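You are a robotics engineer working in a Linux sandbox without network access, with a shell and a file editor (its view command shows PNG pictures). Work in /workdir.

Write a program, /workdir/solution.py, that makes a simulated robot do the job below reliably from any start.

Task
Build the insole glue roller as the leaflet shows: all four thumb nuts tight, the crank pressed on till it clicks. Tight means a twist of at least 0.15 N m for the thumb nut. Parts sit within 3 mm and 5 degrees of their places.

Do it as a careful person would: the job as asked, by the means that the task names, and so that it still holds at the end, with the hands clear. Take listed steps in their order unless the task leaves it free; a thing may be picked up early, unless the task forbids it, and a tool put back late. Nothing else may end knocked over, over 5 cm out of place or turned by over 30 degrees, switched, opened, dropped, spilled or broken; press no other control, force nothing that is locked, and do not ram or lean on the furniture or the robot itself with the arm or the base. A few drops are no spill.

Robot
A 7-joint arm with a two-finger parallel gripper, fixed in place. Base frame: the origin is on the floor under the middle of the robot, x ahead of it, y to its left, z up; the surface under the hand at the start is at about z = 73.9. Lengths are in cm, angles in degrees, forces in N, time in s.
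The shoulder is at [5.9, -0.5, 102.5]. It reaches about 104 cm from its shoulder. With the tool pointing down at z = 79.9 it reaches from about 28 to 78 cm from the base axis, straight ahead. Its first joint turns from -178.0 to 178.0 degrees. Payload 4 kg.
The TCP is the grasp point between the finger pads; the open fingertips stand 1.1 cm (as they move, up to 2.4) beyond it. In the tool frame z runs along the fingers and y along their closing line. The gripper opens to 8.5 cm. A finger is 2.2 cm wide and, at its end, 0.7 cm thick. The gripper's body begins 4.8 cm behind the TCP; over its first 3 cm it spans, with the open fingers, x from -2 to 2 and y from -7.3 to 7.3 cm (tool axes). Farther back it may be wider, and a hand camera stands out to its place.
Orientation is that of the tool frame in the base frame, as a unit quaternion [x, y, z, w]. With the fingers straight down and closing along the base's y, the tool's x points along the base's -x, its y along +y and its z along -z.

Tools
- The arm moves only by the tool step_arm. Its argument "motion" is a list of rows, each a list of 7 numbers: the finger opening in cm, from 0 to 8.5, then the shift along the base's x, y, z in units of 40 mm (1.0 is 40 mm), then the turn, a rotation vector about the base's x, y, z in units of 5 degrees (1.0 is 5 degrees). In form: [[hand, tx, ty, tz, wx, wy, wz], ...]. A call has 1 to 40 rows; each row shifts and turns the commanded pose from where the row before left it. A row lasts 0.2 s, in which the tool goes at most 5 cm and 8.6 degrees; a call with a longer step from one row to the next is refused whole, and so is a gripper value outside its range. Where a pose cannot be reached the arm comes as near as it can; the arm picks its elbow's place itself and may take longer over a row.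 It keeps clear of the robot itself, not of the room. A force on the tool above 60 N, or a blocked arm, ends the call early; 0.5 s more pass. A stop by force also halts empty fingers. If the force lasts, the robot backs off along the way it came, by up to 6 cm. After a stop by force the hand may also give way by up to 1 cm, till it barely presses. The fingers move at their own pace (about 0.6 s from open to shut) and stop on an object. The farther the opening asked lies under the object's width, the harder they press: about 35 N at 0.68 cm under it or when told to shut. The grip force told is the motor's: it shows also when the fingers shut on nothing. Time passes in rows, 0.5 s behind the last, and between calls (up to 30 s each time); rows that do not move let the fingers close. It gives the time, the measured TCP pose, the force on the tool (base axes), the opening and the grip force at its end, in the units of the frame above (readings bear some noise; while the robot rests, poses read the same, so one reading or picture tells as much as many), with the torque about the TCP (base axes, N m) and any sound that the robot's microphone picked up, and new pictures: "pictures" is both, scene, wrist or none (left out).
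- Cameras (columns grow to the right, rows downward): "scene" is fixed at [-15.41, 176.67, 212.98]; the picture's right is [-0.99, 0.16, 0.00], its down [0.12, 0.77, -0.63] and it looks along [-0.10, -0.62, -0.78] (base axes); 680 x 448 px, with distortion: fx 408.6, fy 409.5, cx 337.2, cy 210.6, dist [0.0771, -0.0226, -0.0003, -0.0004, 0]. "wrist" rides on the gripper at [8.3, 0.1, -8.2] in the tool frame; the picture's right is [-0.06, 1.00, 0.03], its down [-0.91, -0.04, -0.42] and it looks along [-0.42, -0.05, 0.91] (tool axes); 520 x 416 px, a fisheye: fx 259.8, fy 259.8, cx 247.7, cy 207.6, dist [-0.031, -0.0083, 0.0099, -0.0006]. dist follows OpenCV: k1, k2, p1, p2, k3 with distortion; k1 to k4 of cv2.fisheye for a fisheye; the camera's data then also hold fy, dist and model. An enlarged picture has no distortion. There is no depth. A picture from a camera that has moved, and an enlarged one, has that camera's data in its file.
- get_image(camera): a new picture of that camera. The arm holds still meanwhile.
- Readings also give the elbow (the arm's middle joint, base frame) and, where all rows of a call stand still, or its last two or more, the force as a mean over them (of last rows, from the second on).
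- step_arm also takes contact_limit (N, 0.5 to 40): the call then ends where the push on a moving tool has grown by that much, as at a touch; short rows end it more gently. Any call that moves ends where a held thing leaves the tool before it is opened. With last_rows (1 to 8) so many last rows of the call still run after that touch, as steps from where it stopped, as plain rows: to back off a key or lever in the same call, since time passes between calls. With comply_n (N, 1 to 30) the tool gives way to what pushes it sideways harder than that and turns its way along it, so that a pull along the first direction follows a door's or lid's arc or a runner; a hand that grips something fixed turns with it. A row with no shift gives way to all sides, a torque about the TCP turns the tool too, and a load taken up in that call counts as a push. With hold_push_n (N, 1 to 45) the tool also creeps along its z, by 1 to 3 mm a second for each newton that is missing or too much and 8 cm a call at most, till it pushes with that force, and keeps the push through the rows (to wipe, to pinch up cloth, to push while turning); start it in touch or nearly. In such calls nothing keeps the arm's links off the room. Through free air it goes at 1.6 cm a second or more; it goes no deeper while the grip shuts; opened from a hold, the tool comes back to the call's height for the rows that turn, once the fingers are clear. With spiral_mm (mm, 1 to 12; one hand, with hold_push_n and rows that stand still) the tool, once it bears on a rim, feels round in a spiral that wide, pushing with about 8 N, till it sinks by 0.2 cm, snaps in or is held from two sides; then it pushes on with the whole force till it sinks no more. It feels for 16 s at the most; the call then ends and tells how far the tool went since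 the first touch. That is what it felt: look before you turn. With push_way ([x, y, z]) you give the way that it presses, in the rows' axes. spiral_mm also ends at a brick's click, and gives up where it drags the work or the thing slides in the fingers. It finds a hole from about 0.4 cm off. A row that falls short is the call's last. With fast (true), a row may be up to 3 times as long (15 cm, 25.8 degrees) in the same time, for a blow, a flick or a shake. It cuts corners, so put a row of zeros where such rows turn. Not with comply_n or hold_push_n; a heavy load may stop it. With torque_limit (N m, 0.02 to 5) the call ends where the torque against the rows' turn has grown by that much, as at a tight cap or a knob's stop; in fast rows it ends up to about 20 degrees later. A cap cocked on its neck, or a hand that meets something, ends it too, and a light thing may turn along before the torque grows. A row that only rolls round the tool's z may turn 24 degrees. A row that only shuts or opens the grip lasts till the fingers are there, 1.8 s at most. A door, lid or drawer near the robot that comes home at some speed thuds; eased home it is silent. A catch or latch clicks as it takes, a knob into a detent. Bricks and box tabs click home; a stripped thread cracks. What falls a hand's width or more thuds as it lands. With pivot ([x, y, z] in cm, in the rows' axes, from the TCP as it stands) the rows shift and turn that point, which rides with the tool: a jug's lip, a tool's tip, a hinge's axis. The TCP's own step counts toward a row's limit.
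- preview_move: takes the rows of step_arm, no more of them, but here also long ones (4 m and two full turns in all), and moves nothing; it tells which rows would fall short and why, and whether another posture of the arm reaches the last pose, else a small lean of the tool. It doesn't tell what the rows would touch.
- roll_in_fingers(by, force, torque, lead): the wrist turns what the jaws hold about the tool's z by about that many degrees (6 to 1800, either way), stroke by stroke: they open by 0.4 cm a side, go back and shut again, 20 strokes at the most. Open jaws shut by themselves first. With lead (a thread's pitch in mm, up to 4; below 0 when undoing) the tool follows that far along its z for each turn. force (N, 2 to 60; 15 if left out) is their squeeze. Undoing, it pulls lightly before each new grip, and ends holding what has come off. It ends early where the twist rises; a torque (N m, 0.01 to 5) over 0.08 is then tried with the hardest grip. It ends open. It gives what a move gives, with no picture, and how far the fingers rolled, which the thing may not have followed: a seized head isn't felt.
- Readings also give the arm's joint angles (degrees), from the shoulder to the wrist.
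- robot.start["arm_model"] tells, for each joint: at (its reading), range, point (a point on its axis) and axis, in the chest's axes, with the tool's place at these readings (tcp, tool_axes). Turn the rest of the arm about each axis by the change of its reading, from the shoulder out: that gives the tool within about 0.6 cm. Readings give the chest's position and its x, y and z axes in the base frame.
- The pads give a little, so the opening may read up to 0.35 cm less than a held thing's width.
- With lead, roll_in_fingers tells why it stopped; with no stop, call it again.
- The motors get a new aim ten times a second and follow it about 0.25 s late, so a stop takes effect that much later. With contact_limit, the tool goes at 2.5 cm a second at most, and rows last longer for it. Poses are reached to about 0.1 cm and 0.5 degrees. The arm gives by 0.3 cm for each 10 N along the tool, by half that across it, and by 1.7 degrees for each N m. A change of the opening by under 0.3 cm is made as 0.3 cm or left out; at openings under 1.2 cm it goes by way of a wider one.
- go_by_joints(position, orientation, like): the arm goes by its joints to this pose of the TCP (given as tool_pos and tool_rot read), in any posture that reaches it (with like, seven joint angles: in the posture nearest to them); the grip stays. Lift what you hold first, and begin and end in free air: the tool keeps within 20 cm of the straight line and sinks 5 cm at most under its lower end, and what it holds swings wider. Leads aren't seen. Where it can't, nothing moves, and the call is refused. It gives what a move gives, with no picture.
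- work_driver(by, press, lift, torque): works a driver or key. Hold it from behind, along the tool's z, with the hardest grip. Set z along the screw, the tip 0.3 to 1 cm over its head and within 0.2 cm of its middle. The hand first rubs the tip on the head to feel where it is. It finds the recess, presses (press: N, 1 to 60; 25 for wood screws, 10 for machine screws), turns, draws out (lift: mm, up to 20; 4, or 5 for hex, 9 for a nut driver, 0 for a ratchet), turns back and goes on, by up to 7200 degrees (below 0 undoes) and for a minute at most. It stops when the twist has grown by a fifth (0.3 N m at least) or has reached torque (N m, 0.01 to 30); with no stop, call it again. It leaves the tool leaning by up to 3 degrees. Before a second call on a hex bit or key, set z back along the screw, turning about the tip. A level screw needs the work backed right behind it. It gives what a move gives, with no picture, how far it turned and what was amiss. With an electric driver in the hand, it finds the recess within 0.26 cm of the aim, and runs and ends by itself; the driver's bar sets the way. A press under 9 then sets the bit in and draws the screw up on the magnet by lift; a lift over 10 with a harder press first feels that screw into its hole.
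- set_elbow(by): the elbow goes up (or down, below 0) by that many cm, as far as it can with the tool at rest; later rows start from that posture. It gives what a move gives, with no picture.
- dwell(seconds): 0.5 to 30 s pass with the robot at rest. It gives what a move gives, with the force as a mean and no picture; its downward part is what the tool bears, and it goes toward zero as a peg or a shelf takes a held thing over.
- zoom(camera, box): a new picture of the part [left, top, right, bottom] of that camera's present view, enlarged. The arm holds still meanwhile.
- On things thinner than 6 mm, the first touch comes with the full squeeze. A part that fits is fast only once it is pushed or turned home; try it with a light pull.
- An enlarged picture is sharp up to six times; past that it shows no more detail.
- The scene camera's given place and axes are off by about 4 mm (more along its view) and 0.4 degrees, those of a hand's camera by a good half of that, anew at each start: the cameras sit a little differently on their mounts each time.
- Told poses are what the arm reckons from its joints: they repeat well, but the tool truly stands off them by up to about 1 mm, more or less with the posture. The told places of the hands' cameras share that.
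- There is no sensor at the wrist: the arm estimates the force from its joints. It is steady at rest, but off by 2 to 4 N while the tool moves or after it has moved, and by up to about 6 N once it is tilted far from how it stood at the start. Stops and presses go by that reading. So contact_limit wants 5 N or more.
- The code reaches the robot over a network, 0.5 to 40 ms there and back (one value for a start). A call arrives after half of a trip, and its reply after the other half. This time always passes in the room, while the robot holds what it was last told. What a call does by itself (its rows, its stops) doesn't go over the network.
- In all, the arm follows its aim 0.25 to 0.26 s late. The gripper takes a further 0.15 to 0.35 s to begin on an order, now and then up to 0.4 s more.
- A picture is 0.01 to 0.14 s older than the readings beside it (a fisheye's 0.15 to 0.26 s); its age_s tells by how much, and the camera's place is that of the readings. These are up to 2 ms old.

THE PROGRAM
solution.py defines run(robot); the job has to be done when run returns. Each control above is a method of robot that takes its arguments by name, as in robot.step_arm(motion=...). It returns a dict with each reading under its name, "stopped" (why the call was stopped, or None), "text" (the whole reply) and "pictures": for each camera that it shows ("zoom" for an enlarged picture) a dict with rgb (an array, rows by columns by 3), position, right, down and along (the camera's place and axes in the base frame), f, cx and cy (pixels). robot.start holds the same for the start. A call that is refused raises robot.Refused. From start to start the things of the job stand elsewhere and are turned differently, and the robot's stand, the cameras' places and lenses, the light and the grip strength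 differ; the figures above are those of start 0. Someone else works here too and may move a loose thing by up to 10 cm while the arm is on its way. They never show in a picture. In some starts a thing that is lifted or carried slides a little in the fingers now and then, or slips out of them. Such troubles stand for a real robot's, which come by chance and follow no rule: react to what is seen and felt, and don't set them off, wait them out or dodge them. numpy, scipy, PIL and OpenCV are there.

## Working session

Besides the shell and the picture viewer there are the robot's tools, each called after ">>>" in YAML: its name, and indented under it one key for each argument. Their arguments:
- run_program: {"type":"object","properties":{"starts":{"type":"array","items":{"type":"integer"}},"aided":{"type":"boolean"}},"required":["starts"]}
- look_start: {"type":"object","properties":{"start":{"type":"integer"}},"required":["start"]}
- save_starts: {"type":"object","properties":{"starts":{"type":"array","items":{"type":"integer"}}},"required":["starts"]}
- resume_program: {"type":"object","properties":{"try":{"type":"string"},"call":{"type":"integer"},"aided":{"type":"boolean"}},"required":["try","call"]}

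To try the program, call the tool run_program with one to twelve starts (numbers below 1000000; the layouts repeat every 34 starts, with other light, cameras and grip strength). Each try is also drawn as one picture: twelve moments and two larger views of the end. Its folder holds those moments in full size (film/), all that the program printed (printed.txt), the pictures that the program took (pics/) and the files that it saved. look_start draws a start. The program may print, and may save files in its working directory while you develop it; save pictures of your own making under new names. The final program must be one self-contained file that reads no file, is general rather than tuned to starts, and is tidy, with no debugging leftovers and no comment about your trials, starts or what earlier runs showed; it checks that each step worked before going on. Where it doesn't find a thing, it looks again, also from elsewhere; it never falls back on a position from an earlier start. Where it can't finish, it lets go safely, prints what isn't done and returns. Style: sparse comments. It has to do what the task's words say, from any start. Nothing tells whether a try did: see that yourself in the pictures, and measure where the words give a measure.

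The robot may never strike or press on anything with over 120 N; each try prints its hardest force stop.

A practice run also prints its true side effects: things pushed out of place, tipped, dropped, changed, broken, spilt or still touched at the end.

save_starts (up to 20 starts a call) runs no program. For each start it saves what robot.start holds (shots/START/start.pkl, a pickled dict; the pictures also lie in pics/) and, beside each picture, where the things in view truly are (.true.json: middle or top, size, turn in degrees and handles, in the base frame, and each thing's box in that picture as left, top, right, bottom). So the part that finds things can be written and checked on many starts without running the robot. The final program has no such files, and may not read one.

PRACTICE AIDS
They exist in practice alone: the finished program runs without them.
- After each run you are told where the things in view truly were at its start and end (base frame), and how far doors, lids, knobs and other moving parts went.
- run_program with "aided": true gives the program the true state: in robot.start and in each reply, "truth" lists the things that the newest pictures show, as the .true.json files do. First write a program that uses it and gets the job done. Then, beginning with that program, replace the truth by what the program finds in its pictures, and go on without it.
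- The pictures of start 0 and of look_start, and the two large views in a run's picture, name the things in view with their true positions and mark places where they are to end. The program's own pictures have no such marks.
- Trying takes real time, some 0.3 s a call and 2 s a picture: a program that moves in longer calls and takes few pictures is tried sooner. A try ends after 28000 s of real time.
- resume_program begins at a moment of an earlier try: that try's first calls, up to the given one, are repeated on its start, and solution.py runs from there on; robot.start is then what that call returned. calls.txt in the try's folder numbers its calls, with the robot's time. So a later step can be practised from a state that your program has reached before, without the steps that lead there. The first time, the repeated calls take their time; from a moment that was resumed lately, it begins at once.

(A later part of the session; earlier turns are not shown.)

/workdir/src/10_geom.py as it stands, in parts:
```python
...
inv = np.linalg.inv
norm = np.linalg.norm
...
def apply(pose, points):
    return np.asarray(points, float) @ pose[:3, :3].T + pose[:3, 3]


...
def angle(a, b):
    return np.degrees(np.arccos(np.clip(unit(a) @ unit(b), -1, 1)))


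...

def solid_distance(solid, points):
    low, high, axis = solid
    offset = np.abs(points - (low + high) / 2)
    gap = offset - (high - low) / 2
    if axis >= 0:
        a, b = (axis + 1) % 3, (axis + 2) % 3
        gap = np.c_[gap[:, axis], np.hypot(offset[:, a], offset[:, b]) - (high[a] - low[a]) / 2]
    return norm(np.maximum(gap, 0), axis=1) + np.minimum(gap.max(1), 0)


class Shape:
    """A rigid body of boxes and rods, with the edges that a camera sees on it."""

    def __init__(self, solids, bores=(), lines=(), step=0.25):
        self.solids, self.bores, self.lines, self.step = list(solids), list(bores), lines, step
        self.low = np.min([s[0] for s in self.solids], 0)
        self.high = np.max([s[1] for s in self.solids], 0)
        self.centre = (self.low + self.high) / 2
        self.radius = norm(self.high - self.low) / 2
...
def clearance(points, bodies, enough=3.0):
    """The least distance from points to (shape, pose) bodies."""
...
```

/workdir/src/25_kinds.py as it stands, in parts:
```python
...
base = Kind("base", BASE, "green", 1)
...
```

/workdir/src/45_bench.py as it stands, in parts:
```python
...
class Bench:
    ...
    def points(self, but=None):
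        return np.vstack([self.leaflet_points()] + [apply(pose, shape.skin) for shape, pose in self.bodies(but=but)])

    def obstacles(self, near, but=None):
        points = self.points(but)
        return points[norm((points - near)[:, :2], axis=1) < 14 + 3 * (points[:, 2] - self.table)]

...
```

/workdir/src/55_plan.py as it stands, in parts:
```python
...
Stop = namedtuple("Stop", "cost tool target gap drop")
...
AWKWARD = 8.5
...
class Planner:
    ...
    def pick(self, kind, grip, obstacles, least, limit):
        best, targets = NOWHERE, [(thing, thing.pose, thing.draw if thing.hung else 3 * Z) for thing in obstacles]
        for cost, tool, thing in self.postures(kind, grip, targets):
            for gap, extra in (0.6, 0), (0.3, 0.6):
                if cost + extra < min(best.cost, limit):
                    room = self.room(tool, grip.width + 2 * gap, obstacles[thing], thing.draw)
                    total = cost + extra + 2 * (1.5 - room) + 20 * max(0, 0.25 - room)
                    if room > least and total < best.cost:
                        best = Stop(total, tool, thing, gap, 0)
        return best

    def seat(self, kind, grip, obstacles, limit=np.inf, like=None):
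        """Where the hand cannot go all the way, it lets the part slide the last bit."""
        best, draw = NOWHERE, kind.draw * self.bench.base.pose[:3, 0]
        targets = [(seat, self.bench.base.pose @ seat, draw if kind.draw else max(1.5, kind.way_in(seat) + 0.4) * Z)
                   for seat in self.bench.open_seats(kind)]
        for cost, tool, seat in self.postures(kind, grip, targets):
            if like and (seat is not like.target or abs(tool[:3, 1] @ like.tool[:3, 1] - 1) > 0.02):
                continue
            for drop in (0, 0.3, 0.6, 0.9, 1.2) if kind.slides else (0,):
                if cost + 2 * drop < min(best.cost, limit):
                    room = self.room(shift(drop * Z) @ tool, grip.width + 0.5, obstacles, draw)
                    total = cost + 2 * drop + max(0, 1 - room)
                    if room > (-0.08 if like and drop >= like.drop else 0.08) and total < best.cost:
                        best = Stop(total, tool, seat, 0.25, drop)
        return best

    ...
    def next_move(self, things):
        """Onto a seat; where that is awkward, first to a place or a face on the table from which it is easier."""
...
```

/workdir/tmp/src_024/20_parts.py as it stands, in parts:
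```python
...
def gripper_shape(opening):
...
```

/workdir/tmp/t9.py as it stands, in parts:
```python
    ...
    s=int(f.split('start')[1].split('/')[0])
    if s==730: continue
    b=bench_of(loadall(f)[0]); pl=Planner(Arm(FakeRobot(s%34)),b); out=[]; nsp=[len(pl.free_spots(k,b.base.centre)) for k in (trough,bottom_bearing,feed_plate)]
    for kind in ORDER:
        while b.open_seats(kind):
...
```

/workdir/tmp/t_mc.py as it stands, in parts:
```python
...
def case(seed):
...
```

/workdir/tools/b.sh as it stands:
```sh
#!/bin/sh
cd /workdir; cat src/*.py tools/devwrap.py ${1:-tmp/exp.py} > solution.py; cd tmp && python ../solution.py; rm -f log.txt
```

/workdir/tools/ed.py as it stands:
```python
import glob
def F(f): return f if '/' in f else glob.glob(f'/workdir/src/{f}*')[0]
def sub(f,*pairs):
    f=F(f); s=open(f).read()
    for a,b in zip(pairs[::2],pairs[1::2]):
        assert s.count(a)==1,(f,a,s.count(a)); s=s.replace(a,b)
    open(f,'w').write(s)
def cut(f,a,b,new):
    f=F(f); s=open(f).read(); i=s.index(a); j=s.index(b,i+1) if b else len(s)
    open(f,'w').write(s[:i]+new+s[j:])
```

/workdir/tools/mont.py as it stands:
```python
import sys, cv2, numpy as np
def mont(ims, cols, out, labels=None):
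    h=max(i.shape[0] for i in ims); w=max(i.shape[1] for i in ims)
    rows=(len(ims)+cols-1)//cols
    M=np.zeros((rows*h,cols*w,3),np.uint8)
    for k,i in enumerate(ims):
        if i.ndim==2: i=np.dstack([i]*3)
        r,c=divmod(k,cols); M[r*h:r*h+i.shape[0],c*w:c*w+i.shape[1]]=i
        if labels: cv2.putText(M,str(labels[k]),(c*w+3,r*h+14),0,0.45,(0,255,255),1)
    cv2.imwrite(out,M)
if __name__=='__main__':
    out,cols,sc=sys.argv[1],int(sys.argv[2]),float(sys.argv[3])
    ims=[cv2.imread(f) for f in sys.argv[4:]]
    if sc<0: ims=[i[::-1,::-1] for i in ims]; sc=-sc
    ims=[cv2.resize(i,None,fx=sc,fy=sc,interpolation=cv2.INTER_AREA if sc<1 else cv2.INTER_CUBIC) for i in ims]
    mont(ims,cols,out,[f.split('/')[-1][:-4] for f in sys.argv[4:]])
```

```bash
cd /workdir && PYTHONPATH=tools python - <<'E'
from ed import *
sub('55',
'''                    if room > least and total < best.cost:
                        best = Stop(total, tool, thing, gap, 0)
''','''                    shut = [(gripper_shape(grip.width), tool)]
                    if room > least and total < best.cost and clearance(obstacles[thing], shut) > min(room, 0.2) - 0.01:
                        best = Stop(total, tool, thing, gap, 0)
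''',
'''        """Where the hand cannot go all the way, it lets the part slide the last bit."""
''','''        """Where the hand cannot go all the way, it lets the part slide the last bit. A soft sleeve that is held
        aslant tends to catch on its post."""
''',
'''                continue
            for drop in (0, 0.3''','''                continue
            cost += AWKWARD * (kind is sleeve and angle(tool[:3, 2], -Z) > 25)
            for drop in (0, 0.3''')
E
cat tools/off.py | head -30
sh tools/b.sh; (timeout 560 python tmp/t9.py 0 > tmp/o0.txt 2>&1 &  timeout 560 python tmp/t9.py 1 > tmp/o1.txt 2>&1; wait); cat tmp/o0.txt; echo; cat tmp/o1.txt
```

```text
import sys,glob,pickle,time; sys.path.insert(0,'/workdir/tools')
from mont import mont
for _f in sorted(glob.glob('/workdir/src/*.py')): exec(compile(open(_f).read(),_f,'exec'))
np.set_printoptions(precision=2,suppress=True,linewidth=200)
def data(s): return pickle.load(open(sorted(glob.glob(f'/workdir/runs/00[89]_start{s}/data.pkl'))[0],'rb'))
STARTS=[2,9,33,20,32,30,14,23,19,4,8,28,16,29]
def mk(d,k): return Picture(k['rgb'],k['pose'],k['f'],k['centre'],k['fisheye'],[(gripper_shape(round(k['opening'],1)),k['pose']@inv(d['mount']))])
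def draw(p,items,im=None,col=(0,255,255)):
    im=p.rgb[:,:,::-1].copy() if im is None else im
    for s,T in items:
        for u in p.project(p.edges_of(s,T)[0]): cv2.circle(im,tuple(np.rint(u*16).astype(int)),16,col,-1,cv2.LINE_AA,4)
    return im
def wide(d,k,f=300,n=520):
    p=mk(d,k); r,c=np.indices((n,n)); ray=np.dstack([(c-n/2)/f,(r-n/2)/f,np.ones((n,n))])
    m=p.project(apply(p.pose,ray)).astype(np.float32)
    return Picture(cv2.remap(p.rgb,m,None,cv2.INTER_CUBIC),p.pose,f,(n/2,n/2),None,p.blockers)
def loadall(f):
    out=[]
    with open(f,'rb') as h:
        while True:
            try: out.append(pickle.load(h))
            except EOFError: return out
def runpics(r):
    fs=sorted((f for f in glob.glob(f'/workdir/runs/{r}/pics/*zoom.png') if '/000_' not in f),key=lambda f:int(f.split('/')[-1].split('_')[0]))
    return {m[0]:(lambda f=f,m=m:Picture(cv2.imread(f)[:,:,::-1].copy(),m[1],m[2],m[3],None,[(gripper_shape(round(m[4],1)),m[5])])) for f,m in list(zip(fs[::-1],loadall(f'/workdir/runs/{r}/pics.pkl')[::-1]))[::-1]}
KN={k.name:k for k in KINDS+(stand,)}
def bench_of(st):
    b=Bench(st['table']); b.things=[Thing(KN[n],p,st['table'],s,True) for n,p,s in st['things']]; b.built=[(KN[n],KN[n].seats[i]) for n,i in st['built']]; b.leaflet=[(leaflet_shape(w),p) for w,p in st['leaflet']]; b.cells=st['cells'].astype(float); b.explored.add(st.get('explored',np.vstack([circle(0*Z,30),b.ground]+[circle(t.centre,7) for t in b.things]))); b.occupied.add(st.get('occupied',np.vstack([circle(t.centre,1) for t in b.things]))); return b
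def log(*a): pass
def d6(a,b): return np.r_[(inv(a)@b)[:3,3],turn_between(np.eye(4),inv(a)@b)]
1 232 middle 7.7 | 21 232 bottom 7.3 r:middle | 32 332 r:bottom | 114 333 | 185 333 | 256 333 | 330 333 | 400 333 r:crank | 444 333 | 510 332 feed p 8.0 | 583 333 | 654 333 r:middle | 802 332 r:buffer | 879 332 | 
11 333 | 30 232 | 6 332 middle 7.4 r:thumb  | 149 232 | 221 332 middle 7.3 r:buffer | 294 333 no rubber roller | 365 333 feed p 7.3 | 439 333 | 480 333 r:buffer | 547 332 | 619 333 | 694 131 middle 7.4 | 767 332 r:crank | 844 333 | 917 333 | 
```

```bash
cd /workdir && (timeout 570 python tmp/t_mc.py 0 > tmp/o0.txt 2>&1 &  timeout 570 python tmp/t_mc.py 5000 > tmp/o1.txt 2>&1; wait); cat tmp/o0.txt tmp/o1.txt | wc -l; cat tmp/o0.txt tmp/o1.txt | cut -d' ' -f1 | sort | uniq -c; grep -h -E "NONE|^[5-9]" tmp/o0.txt tmp/o1.txt | cut -c1-220; grep -h buffer tmp/o0.txt tmp/o1.txt | head -14 | cut -c1-150
```

```text
35
     18 1
     10 2
      7 3
1 16 buffer sleeve [ 0.5 -0.9 -0. ] r 90 leaflet 30.6 NONE 2
2 5006 thumb nut [-0. -0.  1.] r 72 base 0.9 aside8/8w2.4 NONE 368
1 5013 thumb nut [ 0. -0. -1.] r 70 base 0.5 NONE 55
1 0 buffer sleeve [-0. -0.  1.] r 55 base 0.4 D4/4w1.8 57
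3 1 buffer sleeve [ 0.2  1.  -0. ] r 48 base 0.9 r36/0w1.93 r45/45w1.8 D0/0w1.8 65
3 6 buffer sleeve [-0.9 -0.5  0. ] r 62 base 0.5 r12/0w1.8 r30/60w1.8 D0/0w1.8 54
1 15 buffer sleeve [-0.  0.  1.] r 61 base 1.0 D15/15w1.8 36
1 16 buffer sleeve [ 0.5 -0.9 -0. ] r 90 leaflet 30.6 NONE 2
1 5000 bottom bearing [-0. -0.  1.] r 65 buffer sleeve 0.3 D0/0w1.78 4
2 5008 buffer sleeve [ 1.  -0.2 -0. ] r 51 base 0.3 r60/30w1.8 D0/0w1.8 35
2 5011 buffer sleeve [ 1.  -0.2  0. ] r 45 thumb nut 0.1 r60/30w1.8 D0/0w1.8 11
```

```bash
cd /workdir && ps aux --sort=-%cpu | head -5 | cut -c1-150; sed -n 55,85p src/55_plan.py; cat > tmp/t16.py <<'E'
import sys; seeds=[int(x) for x in sys.argv[1:]]; sys.argv[1]='x'
exec(open('/workdir/tmp/t_mc.py').read())
import cProfile,pstats
for seed in seeds:
    pl,th,nb=case(seed); print(seed,th.kind.name,apply(inv(pl.bench.base.pose),th.centre),nb, 'shoulder in base',apply(inv(pl.bench.base.pose),pl.arm.shoulder))
    pr=cProfile.Profile(); pr.enable(); p=pl.next_move([th]); pr.disable()
    print(p and (p.grip.cost,p.pick.cost,p.place.cost)); pstats.Stats(pr).sort_stats('cumtime').print_stats(12)
E
timeout 500 python tmp/t16.py 0 | grep -v '^$' | cut -c1-150
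```

```text
USER       PID %CPU %MEM    VSZ   RSS TTY      STAT START   TIME COMMAND
root      3979  0.4  0.0      0     0 ?        I    Jan04   2:30 [kdamond.0]
root         1  0.3  0.3  66520 13852 ?        S<Ll Jan04   3:01 /process_api --firecracker-init --addr 0.0.0.0:2024 --max-ws-buffer-size 32768 --bloc
root      8067  0.0  0.0      0     0 ?        I    04:29   0:00 [kworker/1:2-virtio_vsock]
                    found.append((cost, tool, target))
        return sorted(found, key=lambda f: f[0])

    def pick(self, kind, grip, obstacles, least, limit):
        best, targets = NOWHERE, [(thing, thing.pose, thing.draw if thing.hung else 3 * Z) for thing in obstacles]
        for cost, tool, thing in self.postures(kind, grip, targets):
            for gap, extra in (0.6, 0), (0.3, 0.6):
                if cost + extra < min(best.cost, limit):
                    room = self.room(tool, grip.width + 2 * gap, obstacles[thing], thing.draw)
                    total = cost + extra + 2 * (1.5 - room) + 20 * max(0, 0.25 - room)
                    shut = [(gripper_shape(grip.width), tool)]
                    if room > least and total < best.cost and clearance(obstacles[thing], shut) > min(room, 0.2) - 0.01:
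                        best = Stop(total, tool, thing, gap, 0)
        return best

    def seat(self, kind, grip, obstacles, limit=np.inf, like=None):
        """Where the hand cannot go all the way, it lets the part slide the last bit. A soft sleeve that is held
        aslant tends to catch on its post."""
        best, draw = NOWHERE, kind.draw * self.bench.base.pose[:3, 0]
        targets = [(seat, self.bench.base.pose @ seat, draw if kind.draw else max(1.5, kind.way_in(seat) + 0.4) * Z)
                   for seat in self.bench.open_seats(kind)]
        for cost, tool, seat in self.postures(kind, grip, targets):
            if like and (seat is not like.target or abs(tool[:3, 1] @ like.tool[:3, 1] - 1) > 0.02):
                continue
            cost += AWKWARD * (kind is sleeve and angle(tool[:3, 2], -Z) > 25)
            for drop in (0, 0.3, 0.6, 0.9, 1.2) if kind.slides else (0,):
                if cost + 2 * drop < min(best.cost, limit):
                    room = self.room(shift(drop * Z) @ tool, grip.width + 0.5, obstacles, draw)
                    total = cost + 2 * drop + max(0, 1 - room)
                    if room > (-0.08 if like and drop >= like.drop else 0.08) and total < best.cost:
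                        best = Stop(total, tool, seat, 0.25, drop)
0 buffer sleeve [ 3.98 -9.46  0.97] ('base', 0.4) shoulder in base [-47.03  11.93  27.58]
(0.9333333333333333, np.float64(2.8656071989968352), np.float64(0.8340063869273941))
         9535970 function calls (9535967 primitive calls) in 64.809 seconds
   Ordered by: cumulative time
   List reduced from 144 to 12 due to restriction <12>
   ncalls  tottime  percall  cumtime  percall filename:lineno(function)
        1    0.000    0.000   64.809   64.809 /workdir/src/55_plan.py:132(next_move)
        1    0.000    0.000   64.809   64.809 /workdir/src/55_plan.py:129(to_seat)
        1    0.002    0.002   64.806   64.806 /workdir/src/55_plan.py:115(transfer)
      300    0.062    0.000   63.170    0.211 /workdir/src/55_plan.py:58(pick)
     8160    0.361    0.000   62.483    0.008 /workdir/src/55_plan.py:31(room)
     6630    4.564    0.001   60.874    0.009 /workdir/src/10_geom.py:233(clearance)
    19670    0.194    0.000   52.755    0.003 /workdir/src/10_geom.py:127(distance)
   333994   12.248    0.000   51.930    0.000 /workdir/src/10_geom.py:107(solid_distance)
   888760   40.944    0.000   40.944    0.000 {method 'reduce' of 'numpy.ufunc' objects}
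   347034    0.121    0.000   26.436    0.000 {method 'max' of 'numpy.ndarray' objects}
```

```bash
cd /workdir && PYTHONPATH=tools python - <<'E'
from ed import *
cut('10','def solid_distance','class Shape','''def solid_distance(solid, points):
    low, high, axis = solid
    offsets = [np.abs(points[:, k] - (low[k] + high[k]) / 2) for k in range(3)]
    gaps = [offsets[k] - (high[k] - low[k]) / 2 for k in range(3)]
    if axis >= 0:
        a, b = (axis + 1) % 3, (axis + 2) % 3
        gaps = [gaps[axis], np.sqrt(offsets[a] ** 2 + offsets[b] ** 2) - (high[a] - low[a]) / 2]
    return norm(np.maximum(gaps, 0), axis=0) + np.minimum(np.max(gaps, 0), 0)


''')
E
(timeout 550 python tmp/t16.py 0 5013 > tmp/o0.txt 2>&1 & timeout 550 python tmp/t16.py 5006 > tmp/o1.txt 2>&1; wait); cat tmp/o0.txt tmp/o1.txt | grep -v -E '^$|Ordered|List|ncalls' | cut -c1-130
```

```text
0 buffer sleeve [ 3.98 -9.46  0.97] ('base', 0.4) shoulder in base [-47.03  11.93  27.58]
(0.9333333333333333, np.float64(2.8656071989968352), np.float64(0.8340063869273941))
         9596960 function calls (9596957 primitive calls) in 24.498 seconds
        1    0.000    0.000   24.498   24.498 /workdir/src/55_plan.py:132(next_move)
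        1    0.000    0.000   24.498   24.498 /workdir/src/55_plan.py:129(to_seat)
        1    0.002    0.002   24.496   24.496 /workdir/src/55_plan.py:115(transfer)
      300    0.032    0.000   23.046    0.077 /workdir/src/55_plan.py:58(pick)
     8160    0.301    0.000   22.352    0.003 /workdir/src/55_plan.py:31(room)
     6630    4.221    0.001   20.958    0.003 /workdir/src/10_geom.py:233(clearance)
    19670    0.215    0.000   13.198    0.001 /workdir/src/10_geom.py:127(distance)
   333994    7.678    0.000   12.551    0.000 /workdir/src/10_geom.py:107(solid_distance)
   888760    6.113    0.000    6.113    0.000 {method 'reduce' of 'numpy.ufunc' objects}
    19670    0.012    0.000    3.479    0.000 {method 'all' of 'numpy.ndarray' objects}
5013 thumb nut [11.17 -0.98  0.74] ('base', 0.5) shoulder in base [-57.6  -14.24  27.97]
None
         7997097 function calls (7997096 primitive calls) in 17.302 seconds
        1    0.001    0.001   17.302   17.302 /workdir/src/55_plan.py:132(next_move)
        4    0.002    0.001   17.284    4.321 /workdir/src/55_plan.py:115(transfer)
     2688    0.041    0.000   17.275    0.006 /workdir/src/55_plan.py:58(pick)
    19520    0.235    0.000   14.765    0.001 /workdir/src/55_plan.py:31(room)
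     3760    2.560    0.001   13.669    0.004 /workdir/src/10_geom.py:233(clearance)
    11280    0.121    0.000    9.046    0.001 /workdir/src/10_geom.py:127(distance)
   191760    5.294    0.000    8.621    0.000 /workdir/src/10_geom.py:107(solid_distance)
        1    0.000    0.000    4.390    4.390 /workdir/src/55_plan.py:129(to_seat)
   587894    3.991    0.000    3.991    0.000 {method 'reduce' of 'numpy.ufunc' objects}
     2688    0.085    0.000    2.438    0.001 /workdir/src/55_plan.py:43(postures)
    11280    0.006    0.000    2.027    0.000 {method 'all' of 'numpy.ndarray' objects}
5006 thumb nut [11.55  5.32  0.74] ('base', 0.9) shoulder in base [-57.6  -14.24  27.97]
None
         22995228 function calls (22995226 primitive calls) in 66.793 seconds
        1    0.001    0.001   66.793   66.793 /workdir/src/55_plan.py:132(next_move)
        4    0.004    0.001   66.776   16.694 /workdir/src/55_plan.py:115(transfer)
     2688    0.102    0.000   66.764    0.025 /workdir/src/55_plan.py:58(pick)
    26496    0.970    0.000   63.118    0.002 /workdir/src/55_plan.py:31(room)
    17672   12.581    0.001   58.806    0.003 /workdir/src/10_geom.py:233(clearance)
    53016    0.567    0.000   35.985    0.001 /workdir/src/10_geom.py:127(distance)
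   901272   21.019    0.000   34.302    0.000 /workdir/src/10_geom.py:107(solid_distance)
        1    0.000    0.000   17.678   17.678 /workdir/src/55_plan.py:129(to_seat)
  2306428   17.329    0.000   17.329    0.000 {method 'reduce' of 'numpy.ufunc' objects}
    53016    0.031    0.000   10.078    0.000 {method 'all' of 'numpy.ndarray' objects}
```

```bash
cd /workdir && head -c 300 tmp/exp.py && sh tools/b.sh && rm -rf tmp/src_026 && cp -r src tmp/src_026 && df -h /workdir | tail -1
```

```text
SEED=1; P={'*':.3,'ribbed':.15,'rubber':.15,'buffer':.15,'thumb':.2,'crank':.5}; FRAC=.6; HARSH=.3
import re as _re
_S=int(_re.search(r'start(\d+)',_os.getcwd()).group(1)) if 'start' in _os.getcwd() else 0
_rng=np.random.default_rng(_S+SEED)
_tv=Scout.travel; _last=[None]; _cnt=Counter()
def _t(self/dev/vda        252G  7.0G   75G   9% /
```

>>> run_program:
  starts: [1165,1247,1285,2040,2079,2116,2155,2193,2230,2266,2308,2343]
  aided: true

```text
start 1165: the program ran to its end; ended at 2060 s after 1004 calls; force stops 0; side effects: none; picture: runs/026_start1165/film.png
truly, at the start (base frame, cm): glue roller base middle [43.9, 38.9, 82.0], turned -65.0 degrees; glue trough middle [46.3, 66.2, 75.3], turned 120.0 degrees; bottom bearing middle [41.5, 12.5, 75.8], turned 46.0 degrees; bottom bearing middle [62.1, 31.0, 75.8], turned -21.0 degrees; ribbed roller middle [31.0, 59.2, 77.2], turned -147.0 degrees; feed plate middle [33.9, 30.5, 77.2], turned 127.0 degrees; middle bearing middle [82.6, 8.1, 76.4], turned -158.0 degrees; middle bearing middle [77.4, 5.6, 76.4], turned -171.0 degrees; rubber roller middle [37.0, 64.4, 77.2], turned 33.0 degrees; bearing cover middle [34.0, 18.9, 75.0], turned 50.0 degrees; bearing cover middle [50.8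, 1.2, 75.0], turned -5.0 degrees; buffer sleeve middle [53.1, 45.3, 75.2], turned 92.0 degrees; buffer sleeve middle [57.2, 43.1, 75.2], turned -126.0 degrees; buffer sleeve middle [47.0, 17.5, 75.2], turned 138.0 degrees; buffer sleeve middle [40.1, 18.7, 75.2], turned -81.0 degrees; top bridge middle [15.8, 56.7, 74.7], turned -29.0 degrees
truly, at the end (base frame, cm): glue roller base middle [43.9, 38.9, 82.0], turned -65.0 degrees; bottom bearing middle [42.0, 46.7, 77.4], turned -65.0 degrees; bottom bearing middle [48.5, 32.5, 77.4], turned -65.0 degrees; ribbed roller middle [45.7, 38.7, 78.9], turned -155.0 degrees; feed plate middle [40.6, 37.4, 78.8], turned -65.0 degrees; middle bearing middle [42.0, 46.7, 81.2], turned 115.0 degrees; middle bearing middle [48.6, 32.5, 81.2], turned -65.0 degrees; rubber roller middle [45.3, 39.6, 83.4], turned 25.0 degrees; bearing cover middle [42.0, 46.7, 84.2], turned -65.0 degrees; bearing cover middle [48.6, 32.5, 84.2], turned -65.0 degrees; buffer sleeve middle [50.9, 33.6, 86.0], turned 101.0 degrees; buffer sleeve middle [44.4, 47.8, 86.0], turned -124.0 degrees; buffer sleeve middle [46.1, 31.4, 86.0], turned 163.0 degrees; buffer sleeve middle [39.5, 45.5, 86.0], turned -55.0 degrees; top bridge middle [45.3, 39.6, 87.5], turned -65.0 degrees; thumb nut middle [46.1, 31.3, 89.6], turned -37.0 degrees
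The glue roller is built: all four thumb nuts are tight and the crank has clicked on.

start 1247: the program ran to its end; ended at 1351 s after 625 calls; force stops 0; side effects: none; picture: runs/026_start1247/film.png
truly, at the start (base frame, cm): glue roller base middle [37.7, 54.5, 80.9], turned -20.0 degrees; glue trough middle [16.3, 50.2, 74.1], turned -160.0 degrees; bottom bearing middle [24.6, 45.7, 74.6], turned -26.0 degrees; bottom bearing middle [74.2, 45.2, 74.6], turned 115.0 degrees; ribbed roller middle [18.1, 69.1, 76.0], turned -130.0 degrees; feed plate middle [30.6, 37.3, 76.1], turned -31.0 degrees; middle bearing middle [69.2, 37.4, 75.3], turned 26.0 degrees; middle bearing middle [64.0, 10.3, 75.3], turned -75.0 degrees; rubber roller middle [22.3, 75.8, 76.0], turned 50.0 degrees; bearing cover middle [56.2, 48.9, 73.8], turned -111.0 degrees; bearing cover middle [54.4, 34.5, 73.8], turned 140.0 degrees; buffer sleeve middle [72.8, 18.4, 74.0], turned -125.0 degrees; buffer sleeve middle [47.1, 38.7, 74.0], turned 30.0 degrees; buffer sleeve middle [53.5, 18.4, 74.0], turned 122.0 degrees; buffer sleeve middle [64.1, 33.1, 74.0], turned -149.0 degrees; top bridge middle [0.4, 62.8, 73.5], turned -44.0 degrees
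truly, at the end (base frame, cm): glue roller base middle [37.7, 54.5, 80.9], turned -20.0 degrees; glue trough middle [38.3, 55.9, 75.7], turned -20.0 degrees; bottom bearing middle [30.9, 58.6, 76.2], turned 159.0 degrees; bottom bearing middle [74.2, 45.2, 74.6], turned 115.0 degrees; ribbed roller middle [18.1, 69.1, 76.0], turned -130.0 degrees; feed plate middle [35.9, 32.3, 76.1], turned -31.0 degrees; middle bearing middle [69.2, 37.4, 75.3], turned 26.0 degrees; middle bearing middle [64.0, 10.3, 75.3], turned -75.0 degrees; rubber roller middle [22.3, 75.8, 76.0], turned 50.0 degrees; bearing cover middle [56.2, 48.9, 73.8], turned -111.0 degrees; bearing cover middle [54.4, 34.5, 73.8], turned 140.0 degrees; buffer sleeve middle [47.1, 38.7, 74.0], turned 30.0 degrees; buffer sleeve middle [53.5, 18.4, 74.0], turned 122.0 degrees; buffer sleeve middle [64.1, 33.1, 74.0], turned -149.0 degrees; top bridge middle [0.4, 62.8, 73.5], turned -44.0 degrees; thumb nut middle [46.0, 23.2, 73.8], turned -75.0 degrees
Stopped, because the bottom bearing cannot be got at. Not built in: 1 x bottom bearing, 1 x ribbed roller, 1 x feed plate, 2 x middle bearing, 1 x rubber roller, 2 x bearing cover, 4 x buffer sleeve, 1 x top bridge, 4 x thumb nut, 1 x crank.

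start 1285: the program ran to its end; ended at 2829 s after 1274 calls; force stops 0; side effects: none; picture: runs/026_start1285/film.png
truly, at the start (base frame, cm): glue roller base middle [49.3, -7.2, 81.2], turned 171.0 degrees; glue trough middle [35.0, 1.5, 74.5], turned -107.0 degrees; bottom bearing middle [29.0, -24.3, 75.0], turned 93.0 degrees; bottom bearing middle [49.8, -46.3, 75.0], turned 33.0 degrees; ribbed roller middle [53.7, 14.0, 76.4], turned 168.0 degrees; feed plate middle [28.7, -14.4, 76.4], turned -111.0 degrees; middle bearing middle [38.9, -30.4, 75.6], turned -44.0 degrees; middle bearing middle [23.4, -49.2, 75.6], turned -96.0 degrees; rubber roller middle [61.6, 13.4, 76.4], turned -12.0 degrees; bearing cover middle [27.1, -35.0, 74.2], turned -61.0 degrees; bearing cover middle [52.8, -27.3, 74.2], turned -164.0 degrees; buffer sleeve middle [22.1, -27.4, 74.4], turned 148.0 degrees; buffer sleeve middle [29.1, -56.7, 74.4], turned 133.0 degrees; buffer sleeve middle [39.4, -41.2, 74.4], turned -1.0 degrees; buffer sleeve middle [33.5, -29.5, 74.4], turned 135.0 degrees; top bridge middle [40.6, 19.6, 73.9], turned 103.0 degrees
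truly, at the end (base frame, cm): glue roller base middle [49.3, -7.2, 81.2], turned 171.0 degrees; glue trough middle [49.1, -8.7, 76.1], turned 171.0 degrees; bottom bearing middle [56.7, -9.9, 76.6], turned 171.0 degrees; bottom bearing middle [41.4, -7.5, 76.6], turned -9.0 degrees; ribbed roller middle [48.0, -8.5, 78.1], turned 81.0 degrees; feed plate middle [49.8, -3.6, 78.0], turned 172.0 degrees; middle bearing middle [41.3, -7.5, 80.4], turned -9.0 degrees; middle bearing middle [56.8, -9.9, 80.4], turned -9.0 degrees; rubber roller middle [49.0, -8.7, 82.6], turned -99.0 degrees; bearing cover middle [41.4, -7.5, 83.4], turned -9.0 degrees; bearing cover middle [56.8, -9.9, 83.4], turned 171.0 degrees; buffer sleeve middle [41.7, -4.8, 85.2], turned -151.0 degrees; buffer sleeve middle [56.3, -12.5, 85.2], turned 179.0 degrees; buffer sleeve middle [40.9, -10.1, 85.2], turned 65.0 degrees; buffer sleeve middle [57.2, -7.2, 85.2], turned 170.0 degrees; top bridge middle [49.1, -8.7, 86.7], turned -9.0 degrees
The glue roller is built: all four thumb nuts are tight and the crank has clicked on.

start 2040: the program ran to its end; ended at 1786 s after 853 calls; force stops 0; side effects: none; picture: runs/026_start2040/film.png
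truly, at the start (base frame, cm): glue roller base middle [56.6, -3.3, 81.7], turned -176.0 degrees; glue trough middle [40.8, 12.4, 75.0], turned -51.0 degrees; bottom bearing middle [34.2, 0.0, 75.5], turned 177.0 degrees; bottom bearing middle [46.5, -46.6, 75.5], turned 95.0 degrees; ribbed roller middle [56.7, 27.4, 76.9], turned 176.0 degrees; feed plate middle [42.0, -2.6, 76.9], turned -90.0 degrees; middle bearing middle [77.7, -25.2, 76.1], turned -19.0 degrees; middle bearing middle [45.4, -19.9, 76.1], turned 43.0 degrees; rubber roller middle [64.5, 28.0, 76.9], turned -4.0 degrees; bearing cover middle [57.0, -39.4, 74.7], turned -131.0 degrees; bearing cover middle [52.3, -19.0, 74.7], turned -16.0 degrees; buffer sleeve middle [65.1, -27.8, 74.9], turned 56.0 degrees; buffer sleeve middle [72.8, -14.9, 74.9], turned 66.0 degrees; buffer sleeve middle [40.8, -26.3, 74.9], turned -174.0 degrees; buffer sleeve middle [71.5, -40.9, 74.9], turned 152.0 degrees; top bridge middle [42.5, 31.1, 74.4], turned -139.0 degrees
truly, at the end (base frame, cm): glue roller base middle [56.6, -3.3, 81.7], turned -176.0 degrees; glue trough middle [56.7, -4.7, 76.6], turned 4.0 degrees; bottom bearing middle [48.8, -5.3, 77.1], turned -176.0 degrees; bottom bearing middle [64.4, -4.3, 77.1], turned 4.0 degrees; ribbed roller middle [55.5, -4.9, 78.6], turned 94.0 degrees; feed plate middle [56.3, 0.3, 78.5], turned -176.0 degrees; middle bearing middle [64.5, -4.3, 80.9], turned 4.0 degrees; middle bearing middle [48.8, -5.3, 80.9], turned 4.0 degrees; rubber roller middle [56.7, -4.8, 83.1], turned -86.0 degrees; bearing cover middle [64.4, -4.3, 83.9], turned -176.0 degrees; bearing cover middle [48.9, -5.3, 83.9], turned 4.0 degrees; buffer sleeve middle [64.6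, -7.0, 85.7], turned -154.0 degrees; buffer sleeve middle [64.2, -1.6, 85.7], turned 177.0 degrees; top bridge middle [56.6, -4.7, 87.2], turned -176.0 degrees; thumb nut middle [48.7, -2.6, 89.3], turned 9.0 degrees; thumb nut middle [49.0, -8.0, 89.3], turned -91.0 degrees
The glue roller is built: all four thumb nuts are tight and the crank has clicked on.

start 2079: the program ran to its end; ended at 2910 s after 1410 calls; force stops 0; side effects: none; picture: runs/026_start2079/film.png
truly, at the start (base frame, cm): glue roller base middle [52.3, -0.5, 82.0], turned -68.0 degrees; glue trough middle [39.9, 11.3, 75.2], turned -140.0 degrees; bottom bearing middle [46.6, -29.5, 75.7], turned 98.0 degrees; bottom bearing middle [66.9, -39.5, 75.7], turned -33.0 degrees; ribbed roller middle [48.0, 25.1, 77.1], turned -168.0 degrees; feed plate middle [38.4, -2.9, 77.2], turned -60.0 degrees; middle bearing middle [71.3, -20.3, 76.4], turned 55.0 degrees; middle bearing middle [39.5, -15.8, 76.4], turned -99.0 degrees; rubber roller middle [55.5, 27.8, 77.1], turned 12.0 degrees; bearing cover middle [74.3, -31.2, 75.0], turned 87.0 degrees; bearing cover middle [50.9, -43.0, 75.0], turned 64.0 degrees; buffer sleeve middle [73.6, -3.8, 75.1], turned 98.0 degrees; buffer sleeve middle [57.2, 14.4, 75.1], turned 74.0 degrees; buffer sleeve middle [68.2, 4.6, 75.1], turned -136.0 degrees; buffer sleeve middle [69.4, -3.0, 75.1], turned 29.0 degrees; top bridge middle [34.0, 24.0, 74.7], turned -131.0 degrees
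truly, at the end (base frame, cm): glue roller base middle [52.3, -0.5, 82.0], turned -68.0 degrees; bottom bearing middle [56.6, -7.2, 77.3], turned 112.0 degrees; bottom bearing middle [50.8, 7.3, 77.3], turned 112.0 degrees; feed plate middle [48.9, -1.9, 78.8], turned -68.0 degrees; middle bearing middle [50.8, 7.3, 81.2], turned -68.0 degrees; middle bearing middle [56.5, -7.2, 81.2], turned -68.0 degrees; rubber roller middle [53.6, 0.0, 83.3], turned -158.0 degrees; bearing cover middle [50.8, 7.2, 84.2], turned 111.0 degrees; bearing cover middle [56.5, -7.3, 84.2], turned 112.0 degrees; buffer sleeve middle [48.3, 6.3, 86.0], turned 115.0 degrees; buffer sleeve middle [59.0, -6.2, 86.0], turned -42.0 degrees; buffer sleeve middle [53.3, 8.3, 86.0], turned -114.0 degrees; buffer sleeve middle [54.0, -8.3, 86.0], turned 19.0 degrees; top bridge middle [53.6, 0.0, 87.5], turned 112.0 degrees; thumb nut middle [53.3, 8.3, 89.5], turned -40.0 degrees; thumb nut middle [59.0, -6.3, 89.5], turned -7.0 degrees
The glue roller is built: all four thumb nuts are tight and the crank has clicked on.

start 2116: the program ran to its end; ended at 1253 s after 585 calls; force stops 0; side effects: none; picture: runs/026_start2116/film.png
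truly, at the start (base frame, cm): glue roller base middle [41.4, -30.1, 81.4], turned -116.0 degrees; glue trough middle [36.0, -10.8, 74.7], turned 138.0 degrees; bottom bearing middle [28.6, -46.1, 75.2], turned -24.0 degrees; bottom bearing middle [26.1, -70.2, 75.2], turned 117.0 degrees; ribbed roller middle [53.4, -7.9, 76.6], turned 148.0 degrees; feed plate middle [11.9, -46.2, 76.6], turned -112.0 degrees; middle bearing middle [29.1, -18.4, 75.8], turned -51.0 degrees; middle bearing middle [45.8, -64.8, 75.8], turned -45.0 degrees; rubber roller middle [60.5, -11.2, 76.6], turned -32.0 degrees; buffer sleeve middle [25.9, -30.6, 74.6], turned 151.0 degrees; buffer sleeve middle [47.2, -40.3, 74.6], turned 107.0 degrees; buffer sleeve middle [49.4, -44.2, 74.6], turned -14.0 degrees; top bridge middle [43.2, 3.8, 74.1], turned 80.0 degrees; thumb nut middle [30.1, -39.5, 74.3], turned -21.0 degrees; thumb nut middle [23.8, -42.6, 74.3], turned -165.0 degrees; thumb nut middle [54.1, -26.5, 74.3], turned 1.0 degrees
truly, at the end (base frame, cm): glue roller base middle [41.4, -30.1, 81.4], turned -116.0 degrees; glue trough middle [42.8, -30.6, 76.3], turned 64.0 degrees; bottom bearing middle [39.3, -37.7, 76.8], turned 64.0 degrees; bottom bearing middle [39.1, -51.1, 74.5], turned 90.0 degrees; ribbed roller middle [53.4, -7.9, 76.6], turned 148.0 degrees; feed plate middle [11.9, -46.2, 76.6], turned -112.0 degrees; middle bearing middle [29.1, -18.4, 75.8], turned -51.0 degrees; middle bearing middle [45.8, -64.8, 75.8], turned -45.0 degrees; rubber roller middle [60.5, -11.2, 76.6], turned -32.0 degrees; bearing cover middle [6.0, -45.1, 74.4], turned 156.0 degrees; bearing cover middle [2.4, -58.1, 74.4], turned -23.0 degrees; buffer sleeve middle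 [25.9, -30.6, 74.6], turned 151.0 degrees; buffer sleeve middle [47.2, -40.3, 74.6], turned 107.0 degrees; buffer sleeve middle [10.6, -66.1, 74.6], turned 10.0 degrees; buffer sleeve middle [49.4, -44.2, 74.6], turned -14.0 degrees; top bridge middle [43.2, 3.8, 74.1], turned 80.0 degrees
Stopped, because the bottom bearing does not go on. Not built in: 1 x bottom bearing, 1 x ribbed roller, 1 x feed plate, 2 x middle bearing, 1 x rubber roller, 2 x bearing cover, 4 x buffer sleeve, 1 x top bridge, 4 x thumb nut, 1 x crank.

start 2155: the program ran to its end; ended at 1727 s after 834 calls; force stops 0; side effects: none; picture: runs/026_start2155/film.png
truly, at the start (base frame, cm): glue roller base middle [39.8, 45.3, 81.5], turned -68.0 degrees; glue trough middle [22.0, 43.2, 74.8], turned 156.0 degrees; bottom bearing middle [49.1, 28.4, 75.3], turned -84.0 degrees; bottom bearing middle [49.3, 18.5, 75.3], turned -169.0 degrees; ribbed roller middle [24.5, 65.3, 76.7], turned -142.0 degrees; feed plate middle [31.6, 28.9, 76.8], turned -74.0 degrees; middle bearing middle [69.9, 10.4, 75.9], turned 65.0 degrees; middle bearing middle [69.3, 28.6, 75.9], turned 92.0 degrees; rubber roller middle [30.1, 70.9, 76.7], turned 38.0 degrees; bearing cover middle [41.5, 18.2, 74.5], turned 96.0 degrees; bearing cover middle [68.6, 43.4, 74.5], turned -81.0 degrees; buffer sleeve middle [79.2, 22.3, 74.7], turned 121.0 degrees; buffer sleeve middle [50.0, 6.6, 74.7], turned 6.0 degrees; buffer sleeve middle [48.0, 53.4, 74.7], turned -59.0 degrees; top bridge middle [12.3, 61.7, 74.2], turned -45.0 degrees; thumb nut middle [27.3, 51.1, 74.5], turned 5.0 degrees
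truly, at the end (base frame, cm): glue roller base middle [39.8, 45.4, 81.5], turned -68.0 degrees; glue trough middle [41.2, 46.0, 76.4], turned 111.0 degrees; bottom bearing middle [43.9, 38.6, 76.9], turned -69.0 degrees; bottom bearing middle [38.3, 53.2, 76.9], turned -69.0 degrees; ribbed roller middle [41.4, 45.0, 78.5], turned -159.0 degrees; feed plate middle [36.4, 44.0, 78.4], turned -68.0 degrees; middle bearing middle [44.0, 38.6, 80.7], turned 111.0 degrees; middle bearing middle [38.3, 53.2, 80.7], turned 111.0 degrees; rubber roller middle [41.1, 45.8, 82.9], turned 21.0 degrees; bearing cover middle [44.0, 38.6, 83.8], turned -69.0 degrees; bearing cover middle [38.3, 53.2, 83.8], turned -69.0 degrees; buffer sleeve middle [40.7, 54.1, 85.5], turned -16.0 degrees; buffer sleeve middle [35.8, 52.1, 85.5], turned 50.0 degrees; top bridge middle [41.1, 45.9, 87.0], turned -69.0 degrees; thumb nut middle [35.8, 52.1, 89.1], turned -177.0 degrees; thumb nut middle [41.5, 37.6, 89.1], turned 93.0 degrees
The glue roller is built: all four thumb nuts are tight and the crank has clicked on.

start 2193: the program ran to its end; ended at 1724 s after 837 calls; force stops 0; side effects: none; picture: runs/026_start2193/film.png
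truly, at the start (base frame, cm): glue roller base middle [49.6, 39.4, 81.2], turned -100.0 degrees; glue trough middle [32.6, 34.0, 74.5], turned 108.0 degrees; bottom bearing middle [47.0, 7.2, 75.0], turned 125.0 degrees; bottom bearing middle [61.2, 17.0, 75.0], turned 5.0 degrees; ribbed roller middle [34.1, 57.7, 76.4], turned -145.0 degrees; feed plate middle [42.5, 16.2, 76.4], turned 130.0 degrees; middle bearing middle [84.1, 6.6, 75.6], turned 140.0 degrees; middle bearing middle [84.5, 14.1, 75.6], turned 84.0 degrees; rubber roller middle [39.9, 63.1, 76.4], turned 35.0 degrees; bearing cover middle [71.4, 18.2, 74.2], turned -18.0 degrees; bearing cover middle [73.9, 32.7, 74.2], turned -54.0 degrees; buffer sleeve middle [86.2, 23.3, 74.4], turned 176.0 degrees; buffer sleeve middle [55.5, 20.8, 74.4], turned 17.0 degrees; buffer sleeve middle [70.6, -12.5, 74.4], turned -82.0 degrees; top bridge middle [26.6, 44.9, 73.9], turned -138.0 degrees; thumb nut middle [60.2, 3.0, 74.1], turned -22.0 degrees
truly, at the end (base frame, cm): glue roller base middle [49.6, 39.4, 81.2], turned -100.0 degrees; bottom bearing middle [52.3, 46.9, 76.6], turned 80.0 degrees; bottom bearing middle [49.7, 31.4, 76.6], turned -100.0 degrees; ribbed roller middle [50.8, 38.1, 78.1], turned -10.0 degrees; feed plate middle [46.0, 40.0, 78.0], turned -100.0 degrees; middle bearing middle [49.7, 31.4, 80.4], turned 80.0 degrees; middle bearing middle [52.3, 46.8, 80.4], turned 80.0 degrees; rubber roller middle [51.0, 39.1, 82.6], turned -10.0 degrees; bearing cover middle [49.7, 31.4, 83.4], turned 81.0 degrees; bearing cover middle [52.4, 46.8, 83.4], turned 80.0 degrees; buffer sleeve middle [55.0, 46.4, 85.2], turned -165.0 degrees; buffer sleeve middle [47.0, 31.9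, 85.2], turned 9.0 degrees; buffer sleeve middle [49.7, 47.3, 85.2], turned -38.0 degrees; buffer sleeve middle [52.4, 31.0, 85.2], turned -32.0 degrees; top bridge middle [51.0, 39.1, 86.7], turned -100.0 degrees; thumb nut middle [49.7, 47.3, 88.8], turned -29.0 degrees
The glue roller is built: all four thumb nuts are tight and the crank has clicked on.

start 2230: the program ran to its end; ended at 1503 s after 725 calls; force stops 0; side effects: none; picture: runs/026_start2230/film.png
truly, at the start (base frame, cm): glue roller base middle [47.4, 31.4, 81.2], turned -66.0 degrees; glue trough middle [33.8, 24.3, 74.5], turned -133.0 degrees; bottom bearing middle [75.1, 1.6, 75.0], turned -39.0 degrees; bottom bearing middle [65.5, 13.9, 75.0], turned -108.0 degrees; ribbed roller middle [33.9, 50.4, 76.4], turned -145.0 degrees; feed plate middle [39.9, 14.7, 76.5], turned -41.0 degrees; middle bearing middle [45.4, 0.7, 75.6], turned -163.0 degrees; middle bearing middle [53.0, 11.7, 75.6], turned 122.0 degrees; rubber roller middle [39.7, 55.7, 76.4], turned 35.0 degrees; bearing cover middle [58.0, 3.4, 74.2], turned -152.0 degrees; bearing cover middle [56.0, -6.0, 74.2], turned -165.0 degrees; buffer sleeve middle [88.0, 19.4, 74.4], turned 70.0 degrees; buffer sleeve middle [54.7, 38.1, 74.4], turned -85.0 degrees; buffer sleeve middle [60.5, 19.5, 74.4], turned -153.0 degrees; buffer sleeve middle [62.6, -16.5, 74.4], turned 12.0 degrees; top bridge middle [25.9, 39.9, 73.9], turned -65.0 degrees
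truly, at the end (base frame, cm): glue roller base middle [47.4, 31.4, 81.2], turned -66.0 degrees; bottom bearing middle [45.5, 39.1, 76.6], turned -66.0 degrees; bottom bearing middle [51.9, 24.9, 76.6], turned -66.0 degrees; ribbed roller middle [49.1, 31.2, 78.2], turned -156.0 degrees; feed plate middle [44.0, 29.9, 78.1], turned -66.0 degrees; middle bearing middle [45.5, 39.2, 80.4], turned 114.0 degrees; middle bearing middle [51.9, 24.9, 80.4], turned 114.0 degrees; rubber roller middle [48.7, 32.0, 82.6], turned -155.0 degrees; bearing cover middle [51.9, 24.9, 83.5], turned -66.0 degrees; bearing cover middle [45.5, 39.2, 83.5], turned -66.0 degrees; buffer sleeve middle [43.0, 38.0, 85.3], turned 109.0 degrees; buffer sleeve middle [54.3, 26.0, 85.3], turned -58.0 degrees; buffer sleeve middle [47.9, 40.3, 85.3], turned 68.0 degrees; buffer sleeve middle [49.4, 23.8, 85.3], turned 37.0 degrees; top bridge middle [48.7, 32.0, 86.8], turned -66.0 degrees; thumb nut middle [48.0, 40.2, 88.8], turned -70.0 degrees
The glue roller is built: all four thumb nuts are tight and the crank has clicked on.

start 2266: the program ran to its end; ended at 1654 s after 775 calls; force stops 0; side effects: none; picture: runs/026_start2266/film.png
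truly, at the start (base frame, cm): glue roller base middle [54.2, 26.3, 81.8], turned -9.0 degrees; glue trough middle [31.8, 30.8, 75.1], turned -10.0 degrees; bottom bearing middle [36.1, -2.8, 75.6], turned 133.0 degrees; bottom bearing middle [47.8, 5.5, 75.6], turned -99.0 degrees; ribbed roller middle [44.1, 45.9, 77.0], turned -169.0 degrees; feed plate middle [33.0, 8.0, 77.1], turned -82.0 degrees; middle bearing middle [49.9, -5.5, 76.2], turned -48.0 degrees; middle bearing middle [56.0, 5.1, 76.2], turned 17.0 degrees; rubber roller middle [51.6, 48.5, 77.0], turned 11.0 degrees; bearing cover middle [36.3, -8.9, 74.8], turned 144.0 degrees; bearing cover middle [58.3, -4.0, 74.8], turned -166.0 degrees; buffer sleeve middle [35.1, 22.9, 75.0], turned -87.0 degrees; buffer sleeve middle [60.1, -19.0, 75.0], turned -52.0 degrees; buffer sleeve middle [39.1, -20.6, 75.0], turned -9.0 degrees; buffer sleeve middle [42.1, -17.5, 75.0], turned 39.0 degrees; top bridge middle [28.9, 54.2, 74.5], turned 44.0 degrees
truly, at the end (base frame, cm): glue roller base middle [54.2, 26.3, 81.8], turned -9.0 degrees; glue trough middle [54.5, 27.7, 76.7], turned -9.0 degrees; bottom bearing middle [46.8, 29.1, 77.2], turned 171.0 degrees; bottom bearing middle [62.1, 26.5, 77.2], turned 171.0 degrees; ribbed roller middle [55.5, 27.6, 78.8], turned -99.0 degrees; feed plate middle [53.6, 22.7, 78.7], turned -9.0 degrees; middle bearing middle [62.2, 26.5, 81.0], turned -9.0 degrees; middle bearing middle [46.8, 29.0, 81.0], turned 171.0 degrees; rubber roller middle [54.6, 27.7, 83.2], turned -99.0 degrees; bearing cover middle [62.2, 26.5, 84.1], turned 171.0 degrees; bearing cover middle [46.8, 29.0, 84.1], turned 171.0 degrees; buffer sleeve middle [47.2, 31.6,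 85.8], turned -97.0 degrees; buffer sleeve middle [46.3, 26.3, 85.8], turned -2.0 degrees; buffer sleeve middle [61.8, 23.8, 85.8], turned 45.0 degrees; buffer sleeve middle [62.6, 29.1, 85.8], turned -166.0 degrees; top bridge middle [54.5, 27.7, 87.3], turned -9.0 degrees
The glue roller is built: all four thumb nuts are tight and the crank has clicked on.

start 2308: the program ran to its end; ended at 2132 s after 1007 calls; force stops 0; side effects: none; picture: runs/026_start2308/film.png
truly, at the start (base frame, cm): glue roller base middle [44.9, -46.9, 81.9], turned -68.0 degrees; glue trough middle [36.7, -23.2, 75.1], turned -151.0 degrees; bottom bearing middle [-3.7, -61.8, 75.6], turned 104.0 degrees; bottom bearing middle [33.5, -55.8, 75.6], turned 15.0 degrees; ribbed roller middle [59.3, -23.6, 77.0], turned 132.0 degrees; feed plate middle [27.2, -32.9, 77.1], turned -5.0 degrees; middle bearing middle [28.0, -58.3, 76.3], turned -33.0 degrees; middle bearing middle [6.0, -56.1, 76.3], turned 48.0 degrees; rubber roller middle [65.3, -28.8, 77.0], turned -48.0 degrees; bearing cover middle [13.4, -74.9, 74.8], turned 159.0 degrees; bearing cover middle [8.4, -46.3, 74.8], turned -59.0 degrees; buffer sleeve middle [17.5, -48.2, 75.0], turned -65.0 degrees; buffer sleeve middle [19.7, -70.7, 75.0], turned -67.0 degrees; buffer sleeve middle [6.3, -40.5, 75.0], turned -159.0 degrees; buffer sleeve middle [17.0, -42.5, 75.0], turned -112.0 degrees; top bridge middle [50.6, -13.6, 74.5], turned 165.0 degrees
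truly, at the end (base frame, cm): glue roller base middle [44.9, -46.9, 81.9], turned -68.0 degrees; glue trough middle [46.3, -46.4, 76.7], turned 113.0 degrees; bottom bearing middle [43.2, -39.1, 77.2], turned -68.0 degrees; bottom bearing middle [49.2, -53.6, 77.2], turned 113.0 degrees; ribbed roller middle [46.6, -47.3, 78.8], turned -158.0 degrees; feed plate middle [41.5, -48.4, 78.7], turned -68.0 degrees; middle bearing middle [43.2, -39.1, 81.1], turned 112.0 degrees; middle bearing middle [49.2, -53.6, 81.1], turned 112.0 degrees; rubber roller middle [46.2, -46.4, 83.2], turned -157.0 degrees; bearing cover middle [43.2, -39.1, 84.1], turned -68.0 degrees; bearing cover middle [49.2, -53.6, 84.1], turned -67.0 degrees; buffer sleeve middle [46.7, -54.6, 85.9], turned -45.0 degrees; buffer sleeve middle [45.7, -38.1, 85.9], turned -106.0 degrees; buffer sleeve middle [51.6, -52.5, 85.9], turned -150.0 degrees; top bridge middle [46.2, -46.4, 87.4], turned 113.0 degrees; thumb nut middle [40.8, -40.2, 89.4], turned 116.0 degrees
The glue roller is built: all four thumb nuts are tight and the crank has clicked on.

start 2343: the program ran to its end; ended at 497 s after 178 calls; force stops 0; side effects: none; picture: runs/026_start2343/film.png
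truly, at the start (base frame, cm): glue roller base middle [54.5, 6.4, 82.7], turned 23.0 degrees; glue trough middle [35.8, 14.0, 76.0], turned 155.0 degrees; bottom bearing middle [43.9, -18.8, 76.5], turned -26.0 degrees; bottom bearing middle [61.2, -26.1, 76.5], turned -68.0 degrees; ribbed roller middle [47.7, 30.9, 77.9], turned -176.0 degrees; feed plate middle [31.7, -4.5, 77.9], turned -93.0 degrees; middle bearing middle [42.1, -44.7, 77.1], turned -80.0 degrees; middle bearing middle [51.8, -11.5, 77.1], turned -134.0 degrees; rubber roller middle [55.4, 32.5, 77.9], turned 4.0 degrees; bearing cover middle [34.0, -29.9, 75.7], turned 140.0 degrees; bearing cover middle [67.2, -30.7, 75.7], turned 113.0 degrees; buffer sleeve middle [63.7, -41.6, 75.9], turned -103.0 degrees; buffer sleeve middle [69.4, -8.5, 75.9], turned 63.0 degrees; buffer sleeve middle [36.8, -2.0, 75.9], turned -23.0 degrees; buffer sleeve middle [38.7, -21.6, 75.9], turned 122.0 degrees; top bridge middle [33.8, 34.1, 75.4], turned 115.0 degrees
truly, at the end (base frame, cm): glue roller base middle [54.5, 6.4, 82.7], turned 23.0 degrees; glue trough middle [35.8, 14.0, 76.0], turned 155.0 degrees; bottom bearing middle [43.9, -18.8, 76.5], turned -26.0 degrees; bottom bearing middle [61.2, -26.1, 76.5], turned -68.0 degrees; ribbed roller middle [47.7, 30.9, 77.9], turned -176.0 degrees; feed plate middle [31.7, -4.5, 77.9], turned -93.0 degrees; middle bearing middle [42.1, -44.7, 77.1], turned -80.0 degrees; middle bearing middle [51.8, -11.5, 77.1], turned -134.0 degrees; rubber roller middle [55.4, 32.5, 77.9], turned 4.0 degrees; bearing cover middle [34.0, -29.9, 75.7], turned 140.0 degrees; bearing cover middle [67.2, -30.7, 75.7], turned 113.0 degrees; buffer sleeve middle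 [63.7, -41.6, 75.9], turned -103.0 degrees; buffer sleeve middle [69.4, -8.5, 75.9], turned 63.0 degrees; buffer sleeve middle [36.8, -2.0, 75.9], turned -23.0 degrees; buffer sleeve middle [38.7, -21.6, 75.9], turned 122.0 degrees; top bridge middle [33.8, 34.1, 75.4], turned 115.0 degrees
Stopped, because the base is not to be seen. Not built in: 1 x glue trough, 2 x bottom bearing, 1 x ribbed roller, 1 x feed plate, 2 x middle bearing, 1 x rubber roller, 2 x bearing cover, 4 x buffer sleeve, 1 x top bridge, 4 x thumb nut, 1 x crank.
```

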